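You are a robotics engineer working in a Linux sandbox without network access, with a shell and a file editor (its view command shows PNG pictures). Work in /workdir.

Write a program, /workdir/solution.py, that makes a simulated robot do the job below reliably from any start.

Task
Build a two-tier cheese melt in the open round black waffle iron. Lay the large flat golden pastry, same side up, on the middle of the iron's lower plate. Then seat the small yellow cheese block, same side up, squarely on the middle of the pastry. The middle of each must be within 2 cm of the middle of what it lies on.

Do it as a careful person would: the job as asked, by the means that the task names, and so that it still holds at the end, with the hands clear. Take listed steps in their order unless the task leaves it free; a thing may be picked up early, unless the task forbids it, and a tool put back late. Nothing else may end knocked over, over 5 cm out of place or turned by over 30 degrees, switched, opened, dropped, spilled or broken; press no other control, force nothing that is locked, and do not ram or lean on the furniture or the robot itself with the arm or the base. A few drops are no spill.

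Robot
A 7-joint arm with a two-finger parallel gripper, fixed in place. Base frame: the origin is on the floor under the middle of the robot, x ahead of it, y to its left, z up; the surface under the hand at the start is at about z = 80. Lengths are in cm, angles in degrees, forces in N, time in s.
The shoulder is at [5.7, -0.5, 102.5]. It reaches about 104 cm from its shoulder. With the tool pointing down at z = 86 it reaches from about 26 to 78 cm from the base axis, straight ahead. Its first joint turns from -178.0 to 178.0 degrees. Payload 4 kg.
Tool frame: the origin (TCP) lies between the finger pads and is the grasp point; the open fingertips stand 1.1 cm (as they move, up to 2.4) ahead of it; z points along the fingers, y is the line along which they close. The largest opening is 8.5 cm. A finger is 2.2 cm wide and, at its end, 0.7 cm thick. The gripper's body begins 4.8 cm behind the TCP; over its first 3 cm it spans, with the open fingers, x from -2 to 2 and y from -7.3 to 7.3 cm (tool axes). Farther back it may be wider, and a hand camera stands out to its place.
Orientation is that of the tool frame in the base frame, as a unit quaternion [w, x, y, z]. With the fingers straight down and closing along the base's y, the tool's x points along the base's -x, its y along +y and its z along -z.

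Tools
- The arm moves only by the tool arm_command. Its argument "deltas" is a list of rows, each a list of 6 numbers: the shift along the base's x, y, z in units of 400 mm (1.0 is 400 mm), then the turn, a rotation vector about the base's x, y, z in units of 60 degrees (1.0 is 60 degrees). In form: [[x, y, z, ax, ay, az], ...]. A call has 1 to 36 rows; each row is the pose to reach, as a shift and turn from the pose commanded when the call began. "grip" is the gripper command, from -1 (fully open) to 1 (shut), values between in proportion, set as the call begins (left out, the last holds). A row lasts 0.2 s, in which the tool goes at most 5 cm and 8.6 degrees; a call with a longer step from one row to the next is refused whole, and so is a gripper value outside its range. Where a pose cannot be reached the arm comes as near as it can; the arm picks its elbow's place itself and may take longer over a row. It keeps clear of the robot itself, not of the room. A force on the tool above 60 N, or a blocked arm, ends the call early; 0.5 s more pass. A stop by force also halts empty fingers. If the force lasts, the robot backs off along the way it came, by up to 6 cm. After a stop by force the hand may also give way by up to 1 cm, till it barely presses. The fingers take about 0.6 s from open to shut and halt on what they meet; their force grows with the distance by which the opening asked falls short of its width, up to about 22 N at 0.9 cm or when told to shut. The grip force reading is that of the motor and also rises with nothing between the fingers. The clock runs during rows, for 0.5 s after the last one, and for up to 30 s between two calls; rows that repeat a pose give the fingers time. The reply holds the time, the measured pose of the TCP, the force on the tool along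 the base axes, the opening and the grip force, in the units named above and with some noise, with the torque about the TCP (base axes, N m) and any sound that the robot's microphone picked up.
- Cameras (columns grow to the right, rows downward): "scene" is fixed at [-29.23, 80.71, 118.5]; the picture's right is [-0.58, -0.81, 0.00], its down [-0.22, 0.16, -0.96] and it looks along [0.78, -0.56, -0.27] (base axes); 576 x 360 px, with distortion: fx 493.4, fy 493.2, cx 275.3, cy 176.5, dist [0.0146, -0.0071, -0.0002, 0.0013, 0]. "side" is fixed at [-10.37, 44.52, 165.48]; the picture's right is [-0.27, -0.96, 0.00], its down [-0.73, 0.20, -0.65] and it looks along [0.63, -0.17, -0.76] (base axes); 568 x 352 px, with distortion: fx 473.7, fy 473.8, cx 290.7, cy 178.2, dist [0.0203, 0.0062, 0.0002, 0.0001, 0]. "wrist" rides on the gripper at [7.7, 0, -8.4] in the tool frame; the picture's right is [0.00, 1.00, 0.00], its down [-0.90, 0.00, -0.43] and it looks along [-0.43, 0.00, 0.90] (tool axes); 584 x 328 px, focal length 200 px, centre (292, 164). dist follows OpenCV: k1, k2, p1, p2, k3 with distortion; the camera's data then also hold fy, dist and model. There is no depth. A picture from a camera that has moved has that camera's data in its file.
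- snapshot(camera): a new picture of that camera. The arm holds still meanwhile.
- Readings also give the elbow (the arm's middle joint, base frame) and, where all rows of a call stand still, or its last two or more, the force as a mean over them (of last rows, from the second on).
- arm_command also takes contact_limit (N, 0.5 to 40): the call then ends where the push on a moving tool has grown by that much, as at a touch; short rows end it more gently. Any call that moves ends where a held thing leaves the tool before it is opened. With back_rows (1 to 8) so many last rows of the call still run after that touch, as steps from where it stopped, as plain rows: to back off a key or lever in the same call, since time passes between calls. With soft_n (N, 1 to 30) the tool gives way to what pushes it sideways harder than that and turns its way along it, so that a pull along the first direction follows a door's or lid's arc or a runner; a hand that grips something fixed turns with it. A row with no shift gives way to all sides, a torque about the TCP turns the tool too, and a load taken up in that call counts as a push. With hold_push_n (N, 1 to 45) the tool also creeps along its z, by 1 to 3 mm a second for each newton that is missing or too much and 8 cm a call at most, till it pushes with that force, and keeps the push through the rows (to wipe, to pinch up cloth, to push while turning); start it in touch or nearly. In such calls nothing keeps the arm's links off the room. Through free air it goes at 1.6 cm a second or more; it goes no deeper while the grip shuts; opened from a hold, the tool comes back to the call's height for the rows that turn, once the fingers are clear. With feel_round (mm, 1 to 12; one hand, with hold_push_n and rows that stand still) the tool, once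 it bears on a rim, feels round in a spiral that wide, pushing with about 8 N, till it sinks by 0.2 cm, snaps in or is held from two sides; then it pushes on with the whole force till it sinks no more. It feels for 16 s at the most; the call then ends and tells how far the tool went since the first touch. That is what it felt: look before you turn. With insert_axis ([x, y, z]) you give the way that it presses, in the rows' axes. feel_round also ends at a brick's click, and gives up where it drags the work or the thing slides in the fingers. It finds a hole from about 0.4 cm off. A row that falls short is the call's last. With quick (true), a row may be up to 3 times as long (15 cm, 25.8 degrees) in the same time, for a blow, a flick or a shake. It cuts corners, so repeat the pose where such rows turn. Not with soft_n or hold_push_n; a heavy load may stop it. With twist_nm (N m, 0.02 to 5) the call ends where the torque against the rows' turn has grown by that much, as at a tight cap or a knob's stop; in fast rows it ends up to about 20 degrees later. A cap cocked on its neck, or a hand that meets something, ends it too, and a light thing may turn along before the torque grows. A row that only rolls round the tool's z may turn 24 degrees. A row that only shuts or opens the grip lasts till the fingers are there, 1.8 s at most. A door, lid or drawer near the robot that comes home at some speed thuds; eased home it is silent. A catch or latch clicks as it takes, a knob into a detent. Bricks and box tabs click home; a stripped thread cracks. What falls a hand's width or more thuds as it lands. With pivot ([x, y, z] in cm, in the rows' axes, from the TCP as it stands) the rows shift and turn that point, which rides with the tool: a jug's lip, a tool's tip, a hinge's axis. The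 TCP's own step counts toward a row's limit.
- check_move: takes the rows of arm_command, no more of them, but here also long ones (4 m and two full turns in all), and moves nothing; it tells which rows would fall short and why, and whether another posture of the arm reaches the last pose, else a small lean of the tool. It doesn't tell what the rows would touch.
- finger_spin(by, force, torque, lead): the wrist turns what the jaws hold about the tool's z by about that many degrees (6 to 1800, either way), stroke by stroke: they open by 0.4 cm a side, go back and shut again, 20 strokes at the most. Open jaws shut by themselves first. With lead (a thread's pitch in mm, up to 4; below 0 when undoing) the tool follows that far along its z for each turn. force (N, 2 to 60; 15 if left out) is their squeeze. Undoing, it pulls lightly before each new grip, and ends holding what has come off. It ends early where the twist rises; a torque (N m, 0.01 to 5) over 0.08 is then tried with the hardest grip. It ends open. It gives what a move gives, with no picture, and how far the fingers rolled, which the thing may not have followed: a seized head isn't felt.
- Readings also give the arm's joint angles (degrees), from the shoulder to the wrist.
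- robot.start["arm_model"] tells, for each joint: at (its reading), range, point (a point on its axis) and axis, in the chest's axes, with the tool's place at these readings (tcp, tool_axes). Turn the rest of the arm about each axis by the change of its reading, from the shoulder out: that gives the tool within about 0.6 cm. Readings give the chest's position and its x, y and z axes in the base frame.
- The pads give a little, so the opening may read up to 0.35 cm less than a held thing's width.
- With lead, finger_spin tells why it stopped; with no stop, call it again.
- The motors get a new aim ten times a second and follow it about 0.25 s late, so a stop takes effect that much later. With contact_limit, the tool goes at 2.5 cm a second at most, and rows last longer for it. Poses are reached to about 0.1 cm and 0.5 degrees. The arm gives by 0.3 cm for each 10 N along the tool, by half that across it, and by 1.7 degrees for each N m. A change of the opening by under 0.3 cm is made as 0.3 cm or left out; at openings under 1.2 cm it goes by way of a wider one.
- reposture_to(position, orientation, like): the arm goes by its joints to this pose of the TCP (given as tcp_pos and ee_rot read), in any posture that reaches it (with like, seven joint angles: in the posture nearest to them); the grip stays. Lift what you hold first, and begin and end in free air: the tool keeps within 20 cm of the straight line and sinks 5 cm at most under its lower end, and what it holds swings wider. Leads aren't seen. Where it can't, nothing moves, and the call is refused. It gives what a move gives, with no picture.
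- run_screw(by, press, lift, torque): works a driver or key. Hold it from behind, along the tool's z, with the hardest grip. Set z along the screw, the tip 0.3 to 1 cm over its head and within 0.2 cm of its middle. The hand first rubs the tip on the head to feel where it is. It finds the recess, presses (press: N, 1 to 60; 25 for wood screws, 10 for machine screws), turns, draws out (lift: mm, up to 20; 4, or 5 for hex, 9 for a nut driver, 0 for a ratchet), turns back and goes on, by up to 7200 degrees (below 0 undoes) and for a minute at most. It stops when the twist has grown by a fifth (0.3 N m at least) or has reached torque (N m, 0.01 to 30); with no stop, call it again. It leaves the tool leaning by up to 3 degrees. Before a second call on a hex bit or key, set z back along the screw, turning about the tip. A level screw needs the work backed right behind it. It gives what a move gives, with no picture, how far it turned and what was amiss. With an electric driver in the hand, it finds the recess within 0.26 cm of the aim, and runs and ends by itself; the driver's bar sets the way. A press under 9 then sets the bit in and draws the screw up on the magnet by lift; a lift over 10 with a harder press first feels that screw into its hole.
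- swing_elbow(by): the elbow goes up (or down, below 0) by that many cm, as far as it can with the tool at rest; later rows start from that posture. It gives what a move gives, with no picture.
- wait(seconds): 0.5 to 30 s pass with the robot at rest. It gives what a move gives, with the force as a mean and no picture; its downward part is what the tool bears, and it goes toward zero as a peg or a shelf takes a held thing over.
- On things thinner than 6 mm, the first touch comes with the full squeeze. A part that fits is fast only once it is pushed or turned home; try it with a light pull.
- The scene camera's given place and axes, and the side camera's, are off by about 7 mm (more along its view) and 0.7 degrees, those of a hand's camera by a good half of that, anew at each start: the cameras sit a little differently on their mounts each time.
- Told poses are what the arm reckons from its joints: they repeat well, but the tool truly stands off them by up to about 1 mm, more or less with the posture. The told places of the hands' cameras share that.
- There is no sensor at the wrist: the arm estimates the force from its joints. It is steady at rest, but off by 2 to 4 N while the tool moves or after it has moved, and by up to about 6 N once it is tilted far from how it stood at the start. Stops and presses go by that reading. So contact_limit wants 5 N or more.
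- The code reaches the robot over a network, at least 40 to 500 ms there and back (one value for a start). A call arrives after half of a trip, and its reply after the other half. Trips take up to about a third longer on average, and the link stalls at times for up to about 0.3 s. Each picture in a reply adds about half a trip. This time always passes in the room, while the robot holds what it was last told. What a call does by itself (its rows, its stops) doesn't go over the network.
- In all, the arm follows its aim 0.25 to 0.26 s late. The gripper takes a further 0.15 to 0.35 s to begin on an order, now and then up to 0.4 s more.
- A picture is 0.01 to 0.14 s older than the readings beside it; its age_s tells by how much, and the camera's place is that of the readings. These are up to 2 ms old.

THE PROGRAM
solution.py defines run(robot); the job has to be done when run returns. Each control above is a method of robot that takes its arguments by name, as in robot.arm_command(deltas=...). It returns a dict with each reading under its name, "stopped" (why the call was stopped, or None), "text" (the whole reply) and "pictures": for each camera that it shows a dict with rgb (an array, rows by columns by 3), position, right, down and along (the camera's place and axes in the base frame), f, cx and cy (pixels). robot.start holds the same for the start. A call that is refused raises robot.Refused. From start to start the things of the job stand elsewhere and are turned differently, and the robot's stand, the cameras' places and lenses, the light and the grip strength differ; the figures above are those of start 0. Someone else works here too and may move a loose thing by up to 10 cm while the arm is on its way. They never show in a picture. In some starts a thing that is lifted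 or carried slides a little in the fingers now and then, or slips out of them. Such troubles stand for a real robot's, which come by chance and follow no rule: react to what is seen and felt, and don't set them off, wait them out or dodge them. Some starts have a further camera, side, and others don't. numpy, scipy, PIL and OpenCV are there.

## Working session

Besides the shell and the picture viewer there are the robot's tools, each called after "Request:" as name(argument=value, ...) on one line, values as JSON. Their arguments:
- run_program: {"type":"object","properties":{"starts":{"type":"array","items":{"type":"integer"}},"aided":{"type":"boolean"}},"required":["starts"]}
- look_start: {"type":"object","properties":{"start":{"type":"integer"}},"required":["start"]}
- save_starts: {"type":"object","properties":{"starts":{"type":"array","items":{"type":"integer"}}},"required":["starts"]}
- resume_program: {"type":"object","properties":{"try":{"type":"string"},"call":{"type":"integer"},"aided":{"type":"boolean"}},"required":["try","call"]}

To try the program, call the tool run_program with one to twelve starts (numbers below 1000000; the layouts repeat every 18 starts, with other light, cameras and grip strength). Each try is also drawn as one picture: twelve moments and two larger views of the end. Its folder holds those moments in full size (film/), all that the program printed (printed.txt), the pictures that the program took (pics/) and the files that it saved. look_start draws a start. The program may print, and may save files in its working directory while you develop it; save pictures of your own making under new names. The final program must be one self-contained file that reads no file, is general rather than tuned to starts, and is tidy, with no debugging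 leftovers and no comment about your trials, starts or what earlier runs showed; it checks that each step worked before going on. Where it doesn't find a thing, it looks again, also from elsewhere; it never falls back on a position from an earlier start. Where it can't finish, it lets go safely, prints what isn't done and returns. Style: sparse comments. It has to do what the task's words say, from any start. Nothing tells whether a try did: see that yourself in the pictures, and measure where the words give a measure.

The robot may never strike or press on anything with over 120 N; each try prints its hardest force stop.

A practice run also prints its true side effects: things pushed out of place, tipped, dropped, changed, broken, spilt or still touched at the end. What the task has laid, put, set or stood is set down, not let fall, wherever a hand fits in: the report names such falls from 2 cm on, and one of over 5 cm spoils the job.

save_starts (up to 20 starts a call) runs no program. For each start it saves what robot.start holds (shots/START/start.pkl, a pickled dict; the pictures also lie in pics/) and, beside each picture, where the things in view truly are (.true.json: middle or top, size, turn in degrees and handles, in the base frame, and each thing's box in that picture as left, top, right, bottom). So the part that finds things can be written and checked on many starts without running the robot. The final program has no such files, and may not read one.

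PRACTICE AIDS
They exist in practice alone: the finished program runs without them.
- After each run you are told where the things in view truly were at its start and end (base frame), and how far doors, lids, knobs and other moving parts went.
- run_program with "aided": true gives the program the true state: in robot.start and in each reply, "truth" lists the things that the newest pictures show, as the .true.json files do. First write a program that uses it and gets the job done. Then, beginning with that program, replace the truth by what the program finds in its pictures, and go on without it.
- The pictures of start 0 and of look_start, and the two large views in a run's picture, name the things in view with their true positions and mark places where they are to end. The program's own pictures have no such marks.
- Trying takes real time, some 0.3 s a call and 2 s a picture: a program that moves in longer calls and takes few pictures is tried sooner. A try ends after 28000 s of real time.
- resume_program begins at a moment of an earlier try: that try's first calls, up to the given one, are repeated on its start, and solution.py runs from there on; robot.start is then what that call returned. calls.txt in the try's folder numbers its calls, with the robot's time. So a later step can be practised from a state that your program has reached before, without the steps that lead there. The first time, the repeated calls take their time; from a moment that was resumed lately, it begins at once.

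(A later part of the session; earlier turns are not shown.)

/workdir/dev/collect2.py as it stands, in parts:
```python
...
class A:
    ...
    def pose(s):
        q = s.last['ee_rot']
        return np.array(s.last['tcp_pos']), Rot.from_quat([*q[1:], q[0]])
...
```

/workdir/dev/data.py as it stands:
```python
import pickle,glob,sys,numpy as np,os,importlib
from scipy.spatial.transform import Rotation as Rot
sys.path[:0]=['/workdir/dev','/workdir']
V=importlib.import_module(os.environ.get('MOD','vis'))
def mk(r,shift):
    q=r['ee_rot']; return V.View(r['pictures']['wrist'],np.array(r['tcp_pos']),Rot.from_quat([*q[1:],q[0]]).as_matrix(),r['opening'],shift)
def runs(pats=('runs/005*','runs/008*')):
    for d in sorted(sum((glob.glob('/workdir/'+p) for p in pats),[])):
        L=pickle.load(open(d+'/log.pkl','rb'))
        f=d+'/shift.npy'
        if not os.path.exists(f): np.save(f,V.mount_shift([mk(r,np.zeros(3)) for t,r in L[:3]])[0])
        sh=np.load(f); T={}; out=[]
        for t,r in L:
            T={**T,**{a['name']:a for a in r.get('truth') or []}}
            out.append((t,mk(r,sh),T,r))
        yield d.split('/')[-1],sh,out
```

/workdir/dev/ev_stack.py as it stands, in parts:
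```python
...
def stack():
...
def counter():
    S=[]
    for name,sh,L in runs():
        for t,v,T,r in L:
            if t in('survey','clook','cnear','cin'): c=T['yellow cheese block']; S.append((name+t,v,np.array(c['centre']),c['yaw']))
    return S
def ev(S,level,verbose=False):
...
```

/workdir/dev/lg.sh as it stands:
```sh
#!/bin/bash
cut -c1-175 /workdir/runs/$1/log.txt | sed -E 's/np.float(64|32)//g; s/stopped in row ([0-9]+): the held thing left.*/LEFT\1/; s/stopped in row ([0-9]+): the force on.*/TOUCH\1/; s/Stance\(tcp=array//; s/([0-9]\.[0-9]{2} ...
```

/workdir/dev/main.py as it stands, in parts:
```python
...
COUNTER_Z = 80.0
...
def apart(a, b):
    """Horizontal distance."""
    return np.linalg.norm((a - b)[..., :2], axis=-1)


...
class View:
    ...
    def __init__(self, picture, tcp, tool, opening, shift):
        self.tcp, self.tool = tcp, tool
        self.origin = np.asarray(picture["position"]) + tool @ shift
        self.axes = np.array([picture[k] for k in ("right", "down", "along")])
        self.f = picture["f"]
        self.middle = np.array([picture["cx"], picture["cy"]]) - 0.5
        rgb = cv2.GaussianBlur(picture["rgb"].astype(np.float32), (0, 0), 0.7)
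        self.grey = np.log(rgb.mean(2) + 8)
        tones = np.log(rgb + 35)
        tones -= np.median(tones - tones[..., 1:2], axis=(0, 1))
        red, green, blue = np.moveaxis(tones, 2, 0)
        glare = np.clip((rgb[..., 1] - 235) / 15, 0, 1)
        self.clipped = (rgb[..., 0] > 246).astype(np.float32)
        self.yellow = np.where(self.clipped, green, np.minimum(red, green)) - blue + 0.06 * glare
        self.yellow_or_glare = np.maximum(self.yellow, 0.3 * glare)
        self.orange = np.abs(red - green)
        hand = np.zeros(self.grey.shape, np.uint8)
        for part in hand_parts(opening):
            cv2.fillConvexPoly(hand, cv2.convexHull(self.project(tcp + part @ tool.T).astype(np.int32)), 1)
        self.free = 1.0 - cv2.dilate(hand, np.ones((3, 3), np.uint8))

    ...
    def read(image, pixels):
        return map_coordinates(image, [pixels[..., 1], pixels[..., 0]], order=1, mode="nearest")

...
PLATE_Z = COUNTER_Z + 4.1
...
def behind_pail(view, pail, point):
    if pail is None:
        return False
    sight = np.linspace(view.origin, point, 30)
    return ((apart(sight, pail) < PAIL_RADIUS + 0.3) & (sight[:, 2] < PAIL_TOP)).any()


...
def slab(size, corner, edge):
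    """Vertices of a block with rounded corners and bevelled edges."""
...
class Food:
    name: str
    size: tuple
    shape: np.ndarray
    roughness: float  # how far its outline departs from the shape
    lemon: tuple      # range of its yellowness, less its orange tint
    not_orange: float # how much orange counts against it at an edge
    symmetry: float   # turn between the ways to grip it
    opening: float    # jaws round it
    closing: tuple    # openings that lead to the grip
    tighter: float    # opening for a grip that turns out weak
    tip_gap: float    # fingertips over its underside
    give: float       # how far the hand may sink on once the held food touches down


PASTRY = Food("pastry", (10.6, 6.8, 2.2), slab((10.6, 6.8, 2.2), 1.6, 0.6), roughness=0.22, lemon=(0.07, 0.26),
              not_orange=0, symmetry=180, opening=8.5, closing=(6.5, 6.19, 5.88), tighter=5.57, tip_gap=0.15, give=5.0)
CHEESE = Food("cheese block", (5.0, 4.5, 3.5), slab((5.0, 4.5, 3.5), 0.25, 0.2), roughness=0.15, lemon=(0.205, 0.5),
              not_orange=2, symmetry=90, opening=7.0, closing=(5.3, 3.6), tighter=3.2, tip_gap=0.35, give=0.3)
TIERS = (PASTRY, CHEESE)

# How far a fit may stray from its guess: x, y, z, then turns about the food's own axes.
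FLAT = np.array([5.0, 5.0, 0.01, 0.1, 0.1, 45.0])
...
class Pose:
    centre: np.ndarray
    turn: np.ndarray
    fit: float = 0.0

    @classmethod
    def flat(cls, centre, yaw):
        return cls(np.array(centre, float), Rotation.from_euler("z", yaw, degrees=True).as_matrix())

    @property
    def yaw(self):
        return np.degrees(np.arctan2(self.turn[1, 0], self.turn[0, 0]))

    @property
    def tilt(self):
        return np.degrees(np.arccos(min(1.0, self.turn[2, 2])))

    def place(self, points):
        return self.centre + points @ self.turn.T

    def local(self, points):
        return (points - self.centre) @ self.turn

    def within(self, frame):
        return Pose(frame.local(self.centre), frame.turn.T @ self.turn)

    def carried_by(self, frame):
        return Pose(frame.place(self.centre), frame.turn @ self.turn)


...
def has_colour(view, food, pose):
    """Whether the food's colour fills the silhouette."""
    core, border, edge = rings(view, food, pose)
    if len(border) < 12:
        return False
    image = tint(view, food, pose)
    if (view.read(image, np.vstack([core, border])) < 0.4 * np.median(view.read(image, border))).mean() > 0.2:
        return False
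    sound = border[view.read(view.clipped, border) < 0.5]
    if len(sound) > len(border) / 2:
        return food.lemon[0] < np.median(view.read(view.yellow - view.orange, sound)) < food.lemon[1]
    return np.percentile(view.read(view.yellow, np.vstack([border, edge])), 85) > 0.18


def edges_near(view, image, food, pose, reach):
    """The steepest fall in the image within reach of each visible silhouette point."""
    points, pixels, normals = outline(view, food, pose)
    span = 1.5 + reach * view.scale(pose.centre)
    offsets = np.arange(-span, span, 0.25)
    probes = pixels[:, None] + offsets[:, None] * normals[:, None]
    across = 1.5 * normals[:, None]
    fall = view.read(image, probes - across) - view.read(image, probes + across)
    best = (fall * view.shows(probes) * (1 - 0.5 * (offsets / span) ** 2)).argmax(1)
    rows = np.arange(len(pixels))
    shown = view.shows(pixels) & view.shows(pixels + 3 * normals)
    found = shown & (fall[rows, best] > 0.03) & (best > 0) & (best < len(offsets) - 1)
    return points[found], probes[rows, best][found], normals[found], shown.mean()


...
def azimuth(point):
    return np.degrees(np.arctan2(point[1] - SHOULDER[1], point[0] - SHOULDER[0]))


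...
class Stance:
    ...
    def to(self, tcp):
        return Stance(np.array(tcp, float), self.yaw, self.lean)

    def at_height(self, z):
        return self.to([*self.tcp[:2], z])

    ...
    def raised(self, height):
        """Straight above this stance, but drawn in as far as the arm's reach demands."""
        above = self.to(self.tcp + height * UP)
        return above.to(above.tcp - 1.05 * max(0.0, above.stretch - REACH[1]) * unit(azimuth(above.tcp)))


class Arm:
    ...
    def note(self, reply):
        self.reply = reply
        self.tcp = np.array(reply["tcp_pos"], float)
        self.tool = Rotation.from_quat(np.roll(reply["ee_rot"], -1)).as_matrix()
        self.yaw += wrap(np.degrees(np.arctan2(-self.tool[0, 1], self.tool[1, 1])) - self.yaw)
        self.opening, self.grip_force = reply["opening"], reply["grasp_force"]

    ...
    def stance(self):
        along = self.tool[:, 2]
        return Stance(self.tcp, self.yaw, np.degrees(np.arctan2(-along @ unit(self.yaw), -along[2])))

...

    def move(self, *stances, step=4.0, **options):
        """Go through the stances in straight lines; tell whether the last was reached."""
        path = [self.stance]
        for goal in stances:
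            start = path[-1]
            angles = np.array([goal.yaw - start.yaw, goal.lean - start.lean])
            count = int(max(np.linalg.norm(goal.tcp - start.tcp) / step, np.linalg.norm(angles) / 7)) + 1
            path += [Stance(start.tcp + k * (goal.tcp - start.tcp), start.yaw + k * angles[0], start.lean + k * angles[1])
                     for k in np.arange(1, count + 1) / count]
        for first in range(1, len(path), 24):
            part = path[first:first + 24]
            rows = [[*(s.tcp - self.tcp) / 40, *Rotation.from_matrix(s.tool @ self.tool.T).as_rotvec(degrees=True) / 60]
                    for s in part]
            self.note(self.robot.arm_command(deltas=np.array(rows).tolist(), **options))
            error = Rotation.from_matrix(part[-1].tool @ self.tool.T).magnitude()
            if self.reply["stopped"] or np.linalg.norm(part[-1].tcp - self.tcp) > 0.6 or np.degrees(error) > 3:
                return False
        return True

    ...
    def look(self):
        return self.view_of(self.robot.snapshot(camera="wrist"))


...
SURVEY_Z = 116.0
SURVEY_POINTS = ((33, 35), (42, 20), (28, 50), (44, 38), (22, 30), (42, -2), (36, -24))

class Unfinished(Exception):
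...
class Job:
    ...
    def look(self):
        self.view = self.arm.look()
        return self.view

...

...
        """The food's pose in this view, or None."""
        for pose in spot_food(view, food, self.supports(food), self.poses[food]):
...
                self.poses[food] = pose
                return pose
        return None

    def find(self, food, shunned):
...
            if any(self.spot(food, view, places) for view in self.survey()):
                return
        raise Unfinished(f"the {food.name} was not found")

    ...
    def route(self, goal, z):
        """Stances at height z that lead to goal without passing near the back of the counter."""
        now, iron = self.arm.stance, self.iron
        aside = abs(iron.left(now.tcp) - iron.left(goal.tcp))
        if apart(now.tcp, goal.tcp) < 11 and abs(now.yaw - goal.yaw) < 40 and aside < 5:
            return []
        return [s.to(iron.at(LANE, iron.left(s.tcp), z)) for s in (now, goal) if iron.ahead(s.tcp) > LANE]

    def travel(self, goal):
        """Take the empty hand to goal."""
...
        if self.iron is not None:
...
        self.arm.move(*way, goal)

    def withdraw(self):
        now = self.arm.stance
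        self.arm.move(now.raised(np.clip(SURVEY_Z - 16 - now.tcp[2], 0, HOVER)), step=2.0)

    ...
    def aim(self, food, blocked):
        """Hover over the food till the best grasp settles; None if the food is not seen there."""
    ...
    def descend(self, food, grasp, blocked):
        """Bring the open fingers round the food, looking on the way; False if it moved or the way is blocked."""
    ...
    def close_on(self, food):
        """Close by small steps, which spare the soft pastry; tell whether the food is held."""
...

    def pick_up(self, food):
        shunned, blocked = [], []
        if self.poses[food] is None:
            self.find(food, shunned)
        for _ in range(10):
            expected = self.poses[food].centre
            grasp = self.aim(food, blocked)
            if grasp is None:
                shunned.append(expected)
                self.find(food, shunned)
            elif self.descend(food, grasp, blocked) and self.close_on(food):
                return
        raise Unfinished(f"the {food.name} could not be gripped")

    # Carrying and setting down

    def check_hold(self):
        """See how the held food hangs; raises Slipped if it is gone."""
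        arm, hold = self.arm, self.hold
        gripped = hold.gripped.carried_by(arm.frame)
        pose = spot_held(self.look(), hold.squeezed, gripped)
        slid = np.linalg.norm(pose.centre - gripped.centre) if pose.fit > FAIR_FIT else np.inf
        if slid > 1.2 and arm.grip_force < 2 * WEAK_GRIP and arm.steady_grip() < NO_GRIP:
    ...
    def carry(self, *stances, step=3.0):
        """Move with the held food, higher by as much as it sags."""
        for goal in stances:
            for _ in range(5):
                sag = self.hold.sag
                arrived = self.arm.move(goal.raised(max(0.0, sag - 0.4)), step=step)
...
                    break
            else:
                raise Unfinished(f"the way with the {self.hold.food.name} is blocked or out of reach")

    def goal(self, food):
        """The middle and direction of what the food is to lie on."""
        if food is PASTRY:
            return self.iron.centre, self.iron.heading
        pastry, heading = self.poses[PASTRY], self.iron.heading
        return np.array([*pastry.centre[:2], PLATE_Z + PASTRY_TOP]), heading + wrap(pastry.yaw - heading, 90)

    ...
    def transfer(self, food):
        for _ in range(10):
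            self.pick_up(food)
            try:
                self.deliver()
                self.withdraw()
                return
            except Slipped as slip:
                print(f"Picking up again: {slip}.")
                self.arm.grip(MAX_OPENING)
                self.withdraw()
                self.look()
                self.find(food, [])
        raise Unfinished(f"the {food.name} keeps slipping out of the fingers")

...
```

```bash
cd /workdir/dev; python3 - <<'E'
s=open('main.py').read()
def sub(a,b):
    global s
    assert s.count(a)==1,(s.count(a),a)
    s=s.replace(a,b)
def between(a,b,new):
    global s
    i=s.index(a); j=s.index(b,i); s=s[:i]+new+s[j:]
sub("        self.clipped = (rgb[..., 0] > 246).astype(np.float32)\n        self.yellow = np.where(self.clipped, green,","        self.yellow = np.where(rgb[..., 0] > 246, green,")
between("    roughness: float ","# How far a fit",'''    roughness: float   # how far its outline departs from the shape
    not_orange: float  # how much orange counts against it at an edge
    symmetry: float    # turn between the ways to grip it
    opening: float     # jaws round it
    closing: tuple     # openings that lead to the grip
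    tighter: float     # opening for a grip that turns out weak
    tip_gap: float     # fingertips over its underside
    give: float        # how far the hand may sink on once the held food touches down


PASTRY = Food("pastry", (10.6, 6.8, 2.2), slab((10.6, 6.8, 2.2), 1.6, 0.6), roughness=0.22, not_orange=0,
              symmetry=180, opening=8.5, closing=(6.5, 6.19, 5.88), tighter=5.57, tip_gap=0.15, give=5.0)
CHEESE = Food("cheese block", (5.0, 4.5, 3.5), slab((5.0, 4.5, 3.5), 0.25, 0.2), roughness=0.15, not_orange=2,
              symmetry=90, opening=7.0, closing=(5.3, 3.6), tighter=3.2, tip_gap=0.35, give=0.3)
TIERS = (PASTRY, CHEESE)

''')
between("    sound = border[","def edges_near",'''    yellow = np.percentile(view.read(view.yellow, np.vstack([border, edge])), 50 if image is view.yellow else 85)
    return 0.15 < yellow < 0.65 and np.median(view.read(view.orange, border)) < 0.65 * yellow


''')
sub('''    def move(self, *stances, step=4.0, **options):''','''    @property
    def is_twisted(self):
        """Whether the wrist has flipped over or a rolling joint is at its stop."""
        joints = np.array(self.reply["joint angles"])
        return joints[5] < 0 or np.abs(joints).max() > 173

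    @property
    def was_struck(self):
        return "force" in (self.reply["stopped"] or "")

    def untwist(self, point):
        """Swing by the joints into the usual posture, with the tool pointing down at this point."""
        turn = azimuth(point)
        self.yaw = 0.0
        self.note(self.robot.reposture_to(position=list(point), orientation=[0, 0, 1, 0],
                                          like=[turn, 18, 0, 64, 0, 98, 180 - turn]))

    def move(self, *stances, step=4.0, **options):''')
between('''    def travel(self, goal):''','''    def withdraw''','''    def way_to(self, goal):
        now, way = self.arm.stance, []
        if self.iron is not None:
            floor = PLATE_Z + 13 if apart(now.tcp, self.iron.centre) < 14 else COUNTER_Z + 11
            way = [now.raised(floor - now.tcp[2])] if now.tcp[2] < floor - 1 else []
            way += self.route(goal, float(np.clip(goal.tcp[2], COUNTER_Z + 14, COUNTER_Z + 20)))
        return *way, goal

    def travel(self, goal):
        """Take the empty hand to goal; a twisted arm is first straightened out in free air."""
        arm = self.arm
        if not arm.is_twisted and (arm.move(*self.way_to(goal)) or not arm.is_twisted):
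            return
        arm.move(*self.way_to(arm.stance.to(FREE_AIR)))
        if arm.tcp[2] < FREE_AIR[2] - 8:
            arm.move(arm.stance.at_height(FREE_AIR[2]))
        if arm.tcp[2] > FREE_AIR[2] - 8:
            arm.untwist(FREE_AIR)
        arm.move(*self.way_to(goal))

''')
sub("SURVEY_POINTS = (","FREE_AIR = np.array([33.0, 32.0, SURVEY_Z])\nSURVEY_POINTS = (")
sub('''                self.check_hold()
                if arrived and self.hold.sag < sag + 0.8:
                    break
            else:
''','''                struck = self.arm.was_struck
                self.check_hold()
                if struck or arrived and self.hold.sag < sag + 0.8:
                    break
            if not arrived:
''')
sub('''            if not behind_pail(view, self.pail, pose.centre) and all(apart(pose.centre, p) > 3 for p in shunned):''',
'''            letdowns = sum(apart(pose.centre, place) < 3 for place in missed)
            if letdowns < 2 and not behind_pail(view, self.pail, pose.centre):''')
sub("def spot(self, food, view, shunned=()):","def spot(self, food, view, missed=()):")
sub('''    def find(self, food, shunned):
        """Search the counter; places where the food was not seen from close by come last."""
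        for places in (shunned, ()):''','''    def find(self, food, missed=()):
        """Search the counter; places where the food was twice sought in vain come last."""
        for places in (missed, ()):''')
sub("self.find(food, [])","self.find(food)")
between("    def pick_up(self, food):","    # Carrying and",'''    def pick_up(self, food):
        missed, blocked = [], []
        if self.poses[food] is None:
            self.find(food)
        for _ in range(12):
            expected = self.poses[food].centre
            grasp = self.aim(food, blocked)
            if grasp is not None:
                if not self.descend(food, grasp, blocked):
                    continue
                if self.close_on(food):
                    return
                self.withdraw()
                self.look()
            missed.append(expected)
            self.find(food, missed)
        raise Unfinished(f"the {food.name} could not be gripped")

''')
open('main.py','w').write(s)
E
grep -rhoE "stopped in row [0-9]+: [a-z ]{10,50}" ../runs/0*/log.txt | sed -E 's/row [0-9]+/row N/' | sort | uniq -c; OMP_NUM_THREADS=1 python3 ev_all.py | cut -c1-200; python3 - <<'E'
from ev_stack import *
ev(stack(),86.2); ev(counter(),80)
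E
cd ..; cat dev/main.py dev/wrap.py > solution.py
```

```text
      3 stopped in row N: the force on the tool changed by as much  
      8 stopped in row N: the force on the tool changed by as much a 
      7 stopped in row N: the force on the tool changed by as much as was as
      2 stopped in row N: the held thing left th
     49 stopped in row N: the held thing left the tool
p visible 53 missed [] low [] median fit 0.96 time 0.12551069259643555
  false [(0, (np.float64(0.67), array([32., 23., 81.])), 0), (1, (np.float64(0.65), array([37., 34., 81.])), 0), (10, (np.float64(0.9), array([50., 59., 81.])), 0), (11, (np.float64(0.84), array([35.,
c visible 93 missed [248] low [] median fit 0.96 time 0.38196444511413574
  false [(10, (np.float64(0.64), array([50., 59., 82.])), np.float64(0.76)), (11, (np.float64(0.69), array([31., 41., 82.])), np.float64(0.95)), (13, (np.float64(0.62), array([33., 31., 82.])), np.flo
  n 34 bad 4 mean [0.17 0.02 0.75 0.97] minfit 0.88 [('008_start2', None), ('008_start2', None), ('008_start2', None), ('008_start7', None)]
  n 54 bad 0 mean [0.18 0.05 0.57 0.94] minfit 0.79 []
```

Request:
run_program(starts=[300,309,310,311,312,313,314])

```text
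start 300: the program ran to its end; ended at 126 s after 78 calls; force stops 0; side effects: none; picture: runs/031_start300/film.png
truly, at the start (base frame, cm): cheese pastry middle [45.4, 74.8, 81.1], turned -90.0 degrees; waffle iron plate top [63.5, 31.5, 84.1], turned -90.0 degrees; yellow cheese block middle [35.6, 41.7, 81.7], turned 145.0 degrees; white cheese piece middle [35.0, 19.0, 81.5], turned -90.0 degrees
truly, at the end (base frame, cm): cheese pastry middle [63.7, 31.5, 85.2], turned -180.0 degrees; waffle iron plate top [63.5, 31.5, 84.1], turned -90.0 degrees; yellow cheese block middle [63.6, 31.4, 87.9], turned -180.0 degrees; waffle iron lid middle [72.9, 31.5, 95.5], turned to 84.0 degrees (shut 0.0, open 84.0); waffle iron middle [62.9, 31.5, 83.0], turned -90.0 degrees; olive tongs arm middle [64.7, 53.5, 88.8], turned to -0.0 degrees (shut 0.0, open 7.0); olives pail middle [66.0, 51.8, 87.5], turned -28.0 degrees; white cheese piece middle [35.0, 19.0, 81.5], turned -90.0 degrees; olive tongs middle [66.6, 55.4, 90.7], turned -85.0 degrees; party grill middle [61.5, 1.0, 84.6], turned -86.0 degrees; grill tray middle [57.2, 0.9, 82.2], slid to 0.0 (shut 0.0, open 19.0)
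truly, parts that move: waffle iron lid turns from 0 (shut) to 84 (open) degrees: 84 at the start, 84 to 84 on the way, 84 at the end; olive tongs arm turns from 0 (shut) to 7 (open) degrees: -0 at the start, -0 to -0 on the way, -0 at the end; grill tray slides from 0 (shut) to 190 (open) mm: 0 at the start, 0 to 0 on the way, 0 at the end; pail handle turns from 0 (shut) to 234 (open) degrees: -0 at the start, -0 to -0 on the way, -0 at the end; tongs arm turns from 0 (shut) to 15 (open) degrees: -0 at the start, -0 to -0 on the way, -0 at the end
The pastry is in place.
The cheese block is in place.

start 309: the program ran to its end; ended at 110 s after 72 calls; force stops 0; side effects: none; picture: runs/031_start309/film.png
truly, at the start (base frame, cm): cheese pastry middle [41.9, 60.5, 81.1], turned -90.0 degrees; waffle iron plate top [58.5, 31.5, 84.1], turned -90.0 degrees; yellow cheese block middle [37.3, 40.3, 81.7], turned -110.0 degrees; white cheese piece middle [30.0, 19.0, 81.5], turned -90.0 degrees; waffle iron middle [57.9, 31.5, 83.0], turned -90.0 degrees; waffle iron lid middle [67.9, 31.5, 95.5], turned to 84.0 degrees (shut 0.0, open 84.0); grill tray middle [52.2, 0.9, 82.2], slid to 0.0 (shut 0.0, open 19.0); party grill middle [56.5, 1.0, 84.6], turned -86.0 degrees; olive tongs arm middle [59.7, 53.5, 88.8], turned to -0.0 degrees (shut 0.0, open 7.0); olives pail middle [61.0, 51.8, 87.5], turned -28.0 degrees; olive tongs middle [61.6, 55.4, 90.7], turned -85.0 degrees
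truly, at the end (base frame, cm): cheese pastry middle [58.7, 31.6, 85.2], turned 1.0 degrees; waffle iron plate top [58.5, 31.5, 84.1], turned -90.0 degrees; yellow cheese block middle [58.6, 31.6, 87.9], turned -88.0 degrees; waffle iron lid middle [67.9, 31.5, 95.5], turned to 84.0 degrees (shut 0.0, open 84.0); waffle iron middle [57.9, 31.5, 83.0], turned -90.0 degrees; olive tongs arm middle [59.7, 53.5, 88.8], turned to -0.0 degrees (shut 0.0, open 7.0); olives pail middle [61.0, 51.8, 87.5], turned -28.0 degrees; white cheese piece middle [30.0, 19.0, 81.5], turned -90.0 degrees; olive tongs middle [61.6, 55.4, 90.7], turned -85.0 degrees; party grill middle [56.5, 1.0, 84.6], turned -86.0 degrees; grill tray middle [52.2, 0.9, 82.2], slid to 0.0 (shut 0.0, open 19.0)
truly, parts that move: waffle iron lid turns from 0 (shut) to 84 (open) degrees: 84 at the start, 84 to 84 on the way, 84 at the end; grill tray slides from 0 (shut) to 190 (open) mm: 0 at the start, 0 to 0 on the way, 0 at the end; olive tongs arm turns from 0 (shut) to 7 (open) degrees: -0 at the start, -0 to -0 on the way, -0 at the end
The pastry is in place.
The cheese block is in place.

start 310: the program ran to its end; ended at 116 s after 86 calls; force stops 0; side effects: none; picture: runs/031_start310/film.png
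truly, at the start (base frame, cm): cheese pastry middle [46.5, 38.7, 81.1], turned -90.0 degrees; waffle iron plate top [68.5, 21.5, 84.1], turned -90.0 degrees; yellow cheese block middle [37.7, 16.4, 81.7], turned -179.0 degrees; white cheese piece middle [40.0, 9.0, 81.5], turned -90.0 degrees
truly, at the end (base frame, cm): cheese pastry middle [68.8, 21.5, 85.2], turned 2.0 degrees; waffle iron plate top [68.5, 21.5, 84.1], turned -90.0 degrees; yellow cheese block middle [68.6, 21.5, 87.9], turned -87.0 degrees; waffle iron lid middle [77.9, 21.5, 95.5], turned to 84.0 degrees (shut 0.0, open 84.0); waffle iron middle [67.9, 21.5, 83.0], turned -90.0 degrees; olive tongs arm middle [69.7, 43.5, 88.8], turned to -0.0 degrees (shut 0.0, open 7.0); white cheese piece middle [40.0, 9.0, 81.5], turned -90.0 degrees; olives pail middle [71.0, 41.8, 87.5], turned -28.0 degrees; olive tongs middle [71.6, 45.4, 90.7], turned -85.0 degrees; party grill middle [66.5, -9.0, 84.6], turned -86.0 degrees; grill tray middle [62.2, -9.1, 82.2], slid to 0.0 (shut 0.0, open 19.0)
truly, parts that move: waffle iron lid turns from 0 (shut) to 84 (open) degrees: 84 at the start, 84 to 84 on the way, 84 at the end; olive tongs arm turns from 0 (shut) to 7 (open) degrees: -0 at the start, -0 to -0 on the way, -0 at the end; grill tray slides from 0 (shut) to 190 (open) mm: 0 at the start, 0 to 0 on the way, 0 at the end
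The pastry is in place.
The cheese block is in place.

start 311: the program ran to its end; ended at 93 s after 70 calls; force stops 0; side effects: none; picture: runs/031_start311/film.png
truly, at the start (base frame, cm): cheese pastry middle [37.8, 47.0, 81.1], turned -90.0 degrees; waffle iron plate top [63.5, 26.5, 84.1], turned -90.0 degrees; yellow cheese block middle [39.8, 29.6, 81.7], turned -129.0 degrees; white cheese piece middle [35.0, 14.0, 81.5], turned -90.0 degrees; waffle iron middle [62.9, 26.5, 83.0], turned -90.0 degrees; party grill middle [61.5, -4.0, 84.6], turned -86.0 degrees; waffle iron lid middle [72.9, 26.5, 95.5], turned to 84.0 degrees (shut 0.0, open 84.0); grill tray middle [57.2, -4.1, 82.2], slid to 0.0 (shut 0.0, open 19.0)
truly, at the end (base frame, cm): cheese pastry middle [63.7, 26.5, 85.2], turned 0.0 degrees; waffle iron plate top [63.5, 26.5, 84.1], turned -90.0 degrees; yellow cheese block middle [63.6, 26.5, 87.9], turned -89.0 degrees; waffle iron lid middle [72.9, 26.5, 95.5], turned to 84.0 degrees (shut 0.0, open 84.0); waffle iron middle [62.9, 26.5, 83.0], turned -90.0 degrees; olive tongs arm middle [64.7, 48.5, 88.8], turned to -0.0 degrees (shut 0.0, open 7.0); olives pail middle [66.0, 46.8, 87.5], turned -28.0 degrees; white cheese piece middle [35.0, 14.0, 81.5], turned -90.0 degrees; olive tongs middle [66.6, 50.4, 90.7], turned -85.0 degrees; party grill middle [61.5, -4.0, 84.6], turned -86.0 degrees; grill tray middle [57.2, -4.1, 82.2], slid to 0.0 (shut 0.0, open 19.0)
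truly, parts that move: waffle iron lid turns from 0 (shut) to 84 (open) degrees: 84 at the start, 84 to 84 on the way, 84 at the end; grill tray slides from 0 (shut) to 190 (open) mm: 0 at the start, 0 to 0 on the way, 0 at the end; olive tongs arm turns from 0 (shut) to 7 (open) degrees: -0 at the start, -0 to -0 on the way, -0 at the end
The pastry is in place.
The cheese block is in place.

start 312: the program ran to its end; ended at 171 s after 97 calls; force stops 0; side effects: none; picture: runs/031_start312/film.png
truly, at the start (base frame, cm): cheese pastry middle [44.7, 69.2, 81.1], turned -90.0 degrees; waffle iron plate top [63.5, 26.5, 84.1], turned -90.0 degrees; yellow cheese block middle [35.1, 39.7, 81.7], turned 152.0 degrees; party grill middle [61.5, -4.0, 84.6], turned -86.0 degrees; white cheese piece middle [35.0, 14.0, 81.5], turned -90.0 degrees; grill tray middle [57.2, -4.1, 82.2], slid to 0.0 (shut 0.0, open 19.0); waffle iron lid middle [72.9, 26.5, 95.5], turned to 84.0 degrees (shut 0.0, open 84.0); waffle iron middle [62.9, 26.5, 83.0], turned -90.0 degrees
truly, at the end (base frame, cm): cheese pastry middle [63.5, 26.5, 85.2], turned -178.0 degrees; waffle iron plate top [63.5, 26.5, 84.1], turned -90.0 degrees; yellow cheese block middle [63.4, 26.5, 87.9], turned -177.0 degrees; waffle iron lid middle [72.9, 26.5, 95.5], turned to 84.0 degrees (shut 0.0, open 84.0); waffle iron middle [62.9, 26.5, 83.0], turned -90.0 degrees; olive tongs arm middle [64.7, 48.5, 88.8], turned to -0.0 degrees (shut 0.0, open 7.0); olives pail middle [66.0, 46.8, 87.5], turned -28.0 degrees; white cheese piece middle [35.0, 14.0, 81.5], turned -90.0 degrees; olive tongs middle [66.6, 50.4, 90.7], turned -85.0 degrees; party grill middle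 [61.5, -4.0, 84.6], turned -86.0 degrees; grill tray middle [57.2, -4.1, 82.2], slid to 0.0 (shut 0.0, open 19.0)
truly, parts that move: grill tray slides from 0 (shut) to 190 (open) mm: 0 at the start, 0 to 0 on the way, 0 at the end; waffle iron lid turns from 0 (shut) to 84 (open) degrees: 84 at the start, 84 to 84 on the way, 84 at the end; olive tongs arm turns from 0 (shut) to 7 (open) degrees: -0 at the start, -0 to -0 on the way, -0 at the end; pail handle turns from 0 (shut) to 234 (open) degrees: -0 at the start, -0 to -0 on the way, -0 at the end
Picking up again: the pastry slipped out of the fingers.
The pastry is in place.
The cheese block is in place.

start 313: the program ran to its end; ended at 85 s after 70 calls; force stops 0; side effects: none; picture: runs/031_start313/film.png
truly, at the start (base frame, cm): cheese pastry middle [37.9, 45.1, 81.1], turned -90.0 degrees; waffle iron plate top [58.5, 21.5, 84.1], turned -90.0 degrees; yellow cheese block middle [26.1, 25.8, 81.7], turned -138.0 degrees; party grill middle [56.5, -9.0, 84.6], turned -86.0 degrees; grill tray middle [52.2, -9.1, 82.2], slid to 0.0 (shut 0.0, open 19.0); waffle iron lid middle [67.9, 21.5, 95.5], turned to 84.0 degrees (shut 0.0, open 84.0); white cheese piece middle [30.0, 9.0, 81.5], turned -90.0 degrees; waffle iron middle [57.9, 21.5, 83.0], turned -90.0 degrees; olive tongs arm middle [59.7, 43.5, 88.8], turned to -0.0 degrees (shut 0.0, open 7.0)
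truly, at the end (base frame, cm): cheese pastry middle [58.6, 21.5, 85.2], turned 0.0 degrees; waffle iron plate top [58.5, 21.5, 84.1], turned -90.0 degrees; yellow cheese block middle [58.5, 21.7, 87.9], turned -179.0 degrees; waffle iron lid middle [67.9, 21.5, 95.5], turned to 84.0 degrees (shut 0.0, open 84.0); waffle iron middle [57.9, 21.5, 83.0], turned -90.0 degrees; olive tongs arm middle [59.7, 43.5, 88.8], turned to -0.0 degrees (shut 0.0, open 7.0); olives pail middle [61.0, 41.8, 87.5], turned -28.0 degrees; white cheese piece middle [30.0, 9.0, 81.5], turned -90.0 degrees; olive tongs middle [61.6, 45.4, 90.7], turned -85.0 degrees; party grill middle [56.5, -9.0, 84.6], turned -86.0 degrees; grill tray middle [52.2, -9.1, 82.2], slid to 0.0 (shut 0.0, open 19.0)
truly, parts that move: grill tray slides from 0 (shut) to 190 (open) mm: 0 at the start, 0 to 0 on the way, 0 at the end; waffle iron lid turns from 0 (shut) to 84 (open) degrees: 84 at the start, 84 to 84 on the way, 84 at the end; olive tongs arm turns from 0 (shut) to 7 (open) degrees: -0 at the start, -0 to -0 on the way, -0 at the end
The pastry is in place.
The cheese block is in place.

start 314: the program ran to its end; ended at 97 s after 68 calls; force stops 0; side effects: none; picture: runs/031_start314/film.png
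truly, at the start (base frame, cm): cheese pastry middle [40.4, 61.1, 81.1], turned -90.0 degrees; waffle iron plate top [63.5, 26.5, 84.1], turned -90.0 degrees; yellow cheese block middle [40.4, 21.6, 81.7], turned -144.0 degrees; white cheese piece middle [35.0, 14.0, 81.5], turned -90.0 degrees
truly, at the end (base frame, cm): cheese pastry middle [63.6, 26.7, 85.2], turned 1.0 degrees; waffle iron plate top [63.5, 26.5, 84.1], turned -90.0 degrees; yellow cheese block middle [63.4, 26.8, 87.9], turned -89.0 degrees; waffle iron lid middle [72.9, 26.5, 95.5], turned to 84.0 degrees (shut 0.0, open 84.0); waffle iron middle [62.9, 26.5, 83.0], turned -90.0 degrees; olive tongs arm middle [64.7, 48.5, 88.8], turned to -0.0 degrees (shut 0.0, open 7.0); olives pail middle [66.0, 46.8, 87.5], turned -28.0 degrees; white cheese piece middle [35.0, 14.0, 81.5], turned -90.0 degrees; olive tongs middle [66.6, 50.4, 90.7], turned -85.0 degrees; party grill middle [61.5, -4.0, 84.6], turned -86.0 degrees; grill tray middle [57.2, -4.1, 82.2], slid to 0.0 (shut 0.0, open 19.0)
truly, parts that move: olive tongs arm turns from 0 (shut) to 7 (open) degrees: -0 at the start, -0 to -0 on the way, -0 at the end; waffle iron lid turns from 0 (shut) to 84 (open) degrees: 84 at the start, 84 to 84 on the way, 84 at the end; grill tray slides from 0 (shut) to 190 (open) mm: 0 at the start, 0 to 0 on the way, 0 at the end
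The pastry is in place.
The cheese block is in place.
```

View /workdir/runs/031_start300/film.png

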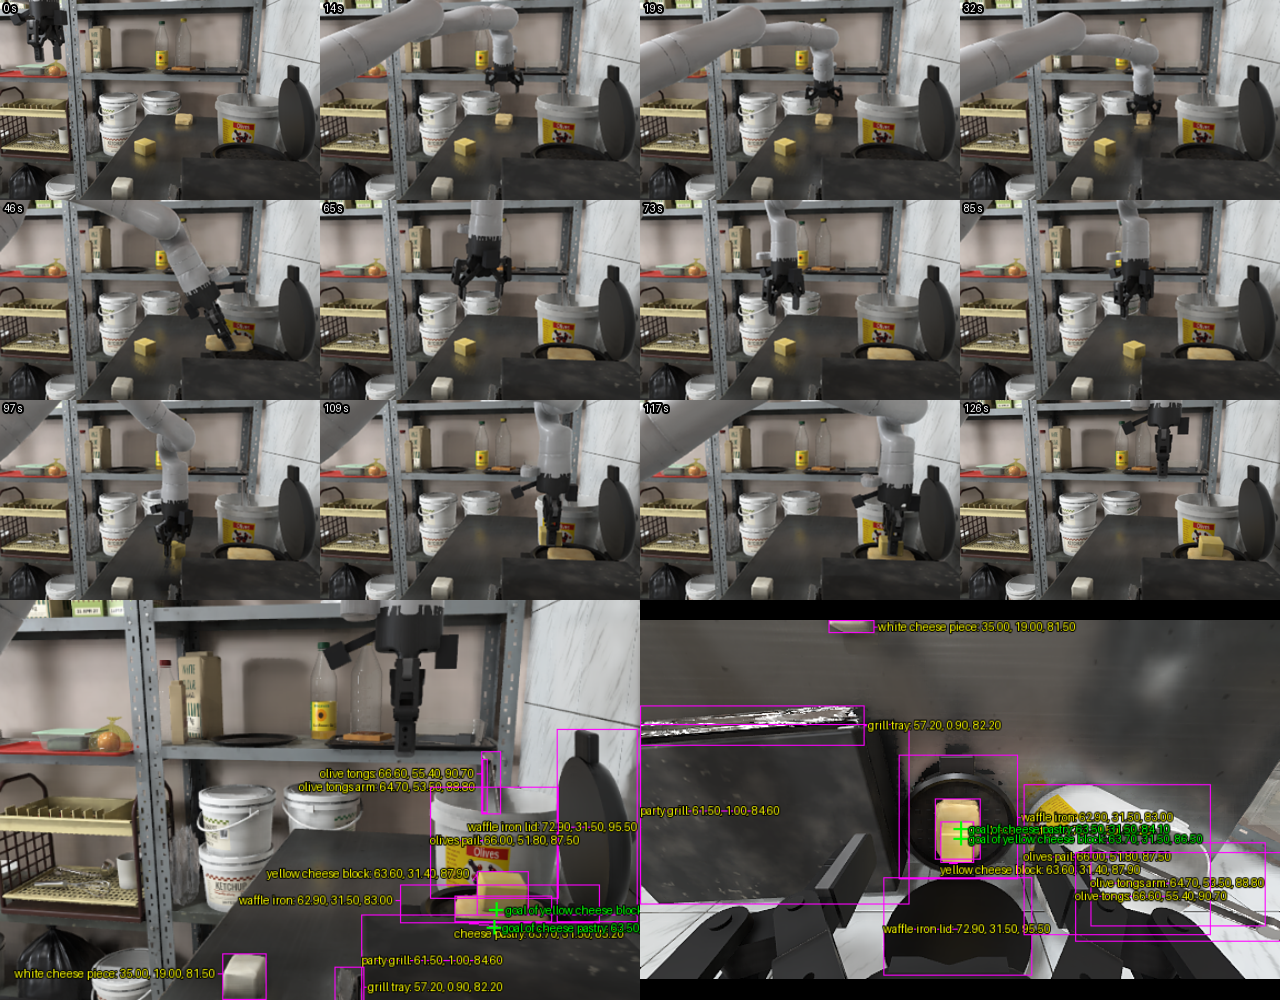

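```bash
cd /workdir; dev/lg.sh 031_start312 | grep  "choose\|LEFT\|TOUCH\|REACH\|sag\|spot " | cut -c1-110 | sed -n 3,22p; dev/lg.sh 031_start300 | grep -B2 -A2 untwist | cut -c1-120; for r in runs/031*; do echo $r $(grep -c REACH $r/log.txt) $(grep -c None $r/log.txt) $(grep -c "sees_goal False" $r/log.txt); done
```

```text
    choose_grasp ([43.96, 68.87, 82.32]), yaw=(-91.73), lean=30)
    spot pastry [44.61 69.3  81.1 ] yaw 90.2 tilt 0 fit 0.97
    choose_grasp ([44.61, 69.12, 82.32]), yaw=(-89.79), lean=30)
    spot pastry [38.82 72.51 81.1 ] yaw 92.8 tilt 0 fit 0.96
    choose_grasp ([38.83, 72.32, 82.32]), yaw=(-87.24), lean=30)
    spot pastry [38.8  72.66 81.1 ] yaw 89.9 tilt 0 fit 0.97
    choose_grasp ([38.8 , 72.48, 82.32]), yaw=(-90.13), lean=30)
    spot pastry [38.82 72.65 81.1 ] yaw 89.9 tilt 0 fit 0.96
    spot pastry [38.81 72.69 81.1 ] yaw 90.7 tilt 0 fit 0.93
    check_hold sag 0.38 off [-0.21 -0.24  0.18]
carry 47.3 [38.78, 72.58, 87.75] F [-1.2, -1.3, -0.2] o 5.83 0.0 j7 16.5 LEFT2
    spot pastry [38.66 74.4  81.1 ] yaw 87.9 tilt 0 fit 0.96
    choose_grasp ([38.66, 74.22, 82.32]), yaw=(-92.11), lean=30)
    spot pastry [38.68 74.39 81.1 ] yaw 87.9 tilt 0 fit 0.96
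    choose_grasp ([38.68, 74.2 , 82.32]), yaw=(-92.08), lean=30)
    spot pastry [38.68 74.39 81.1 ] yaw 88.1 tilt 0 fit 0.94
    spot pastry [38.69 74.4  81.1 ] yaw 88.5 tilt 0 fit 0.94
    check_hold sag 0.44 off [-0.12 -0.2   0.23]
    check_hold sag 1.53 off [-0.26 -0.1   0.73]
    check_hold sag 1.64 off [-0.33 -0.18  0.89]
runs/031_start300 0 0 1
runs/031_start309 0 0 1
runs/031_start310 0 0 1
runs/031_start311 0 0 0
runs/031_start312 0 0 1
runs/031_start313 0 0 1
runs/031_start314 0 0 1
```

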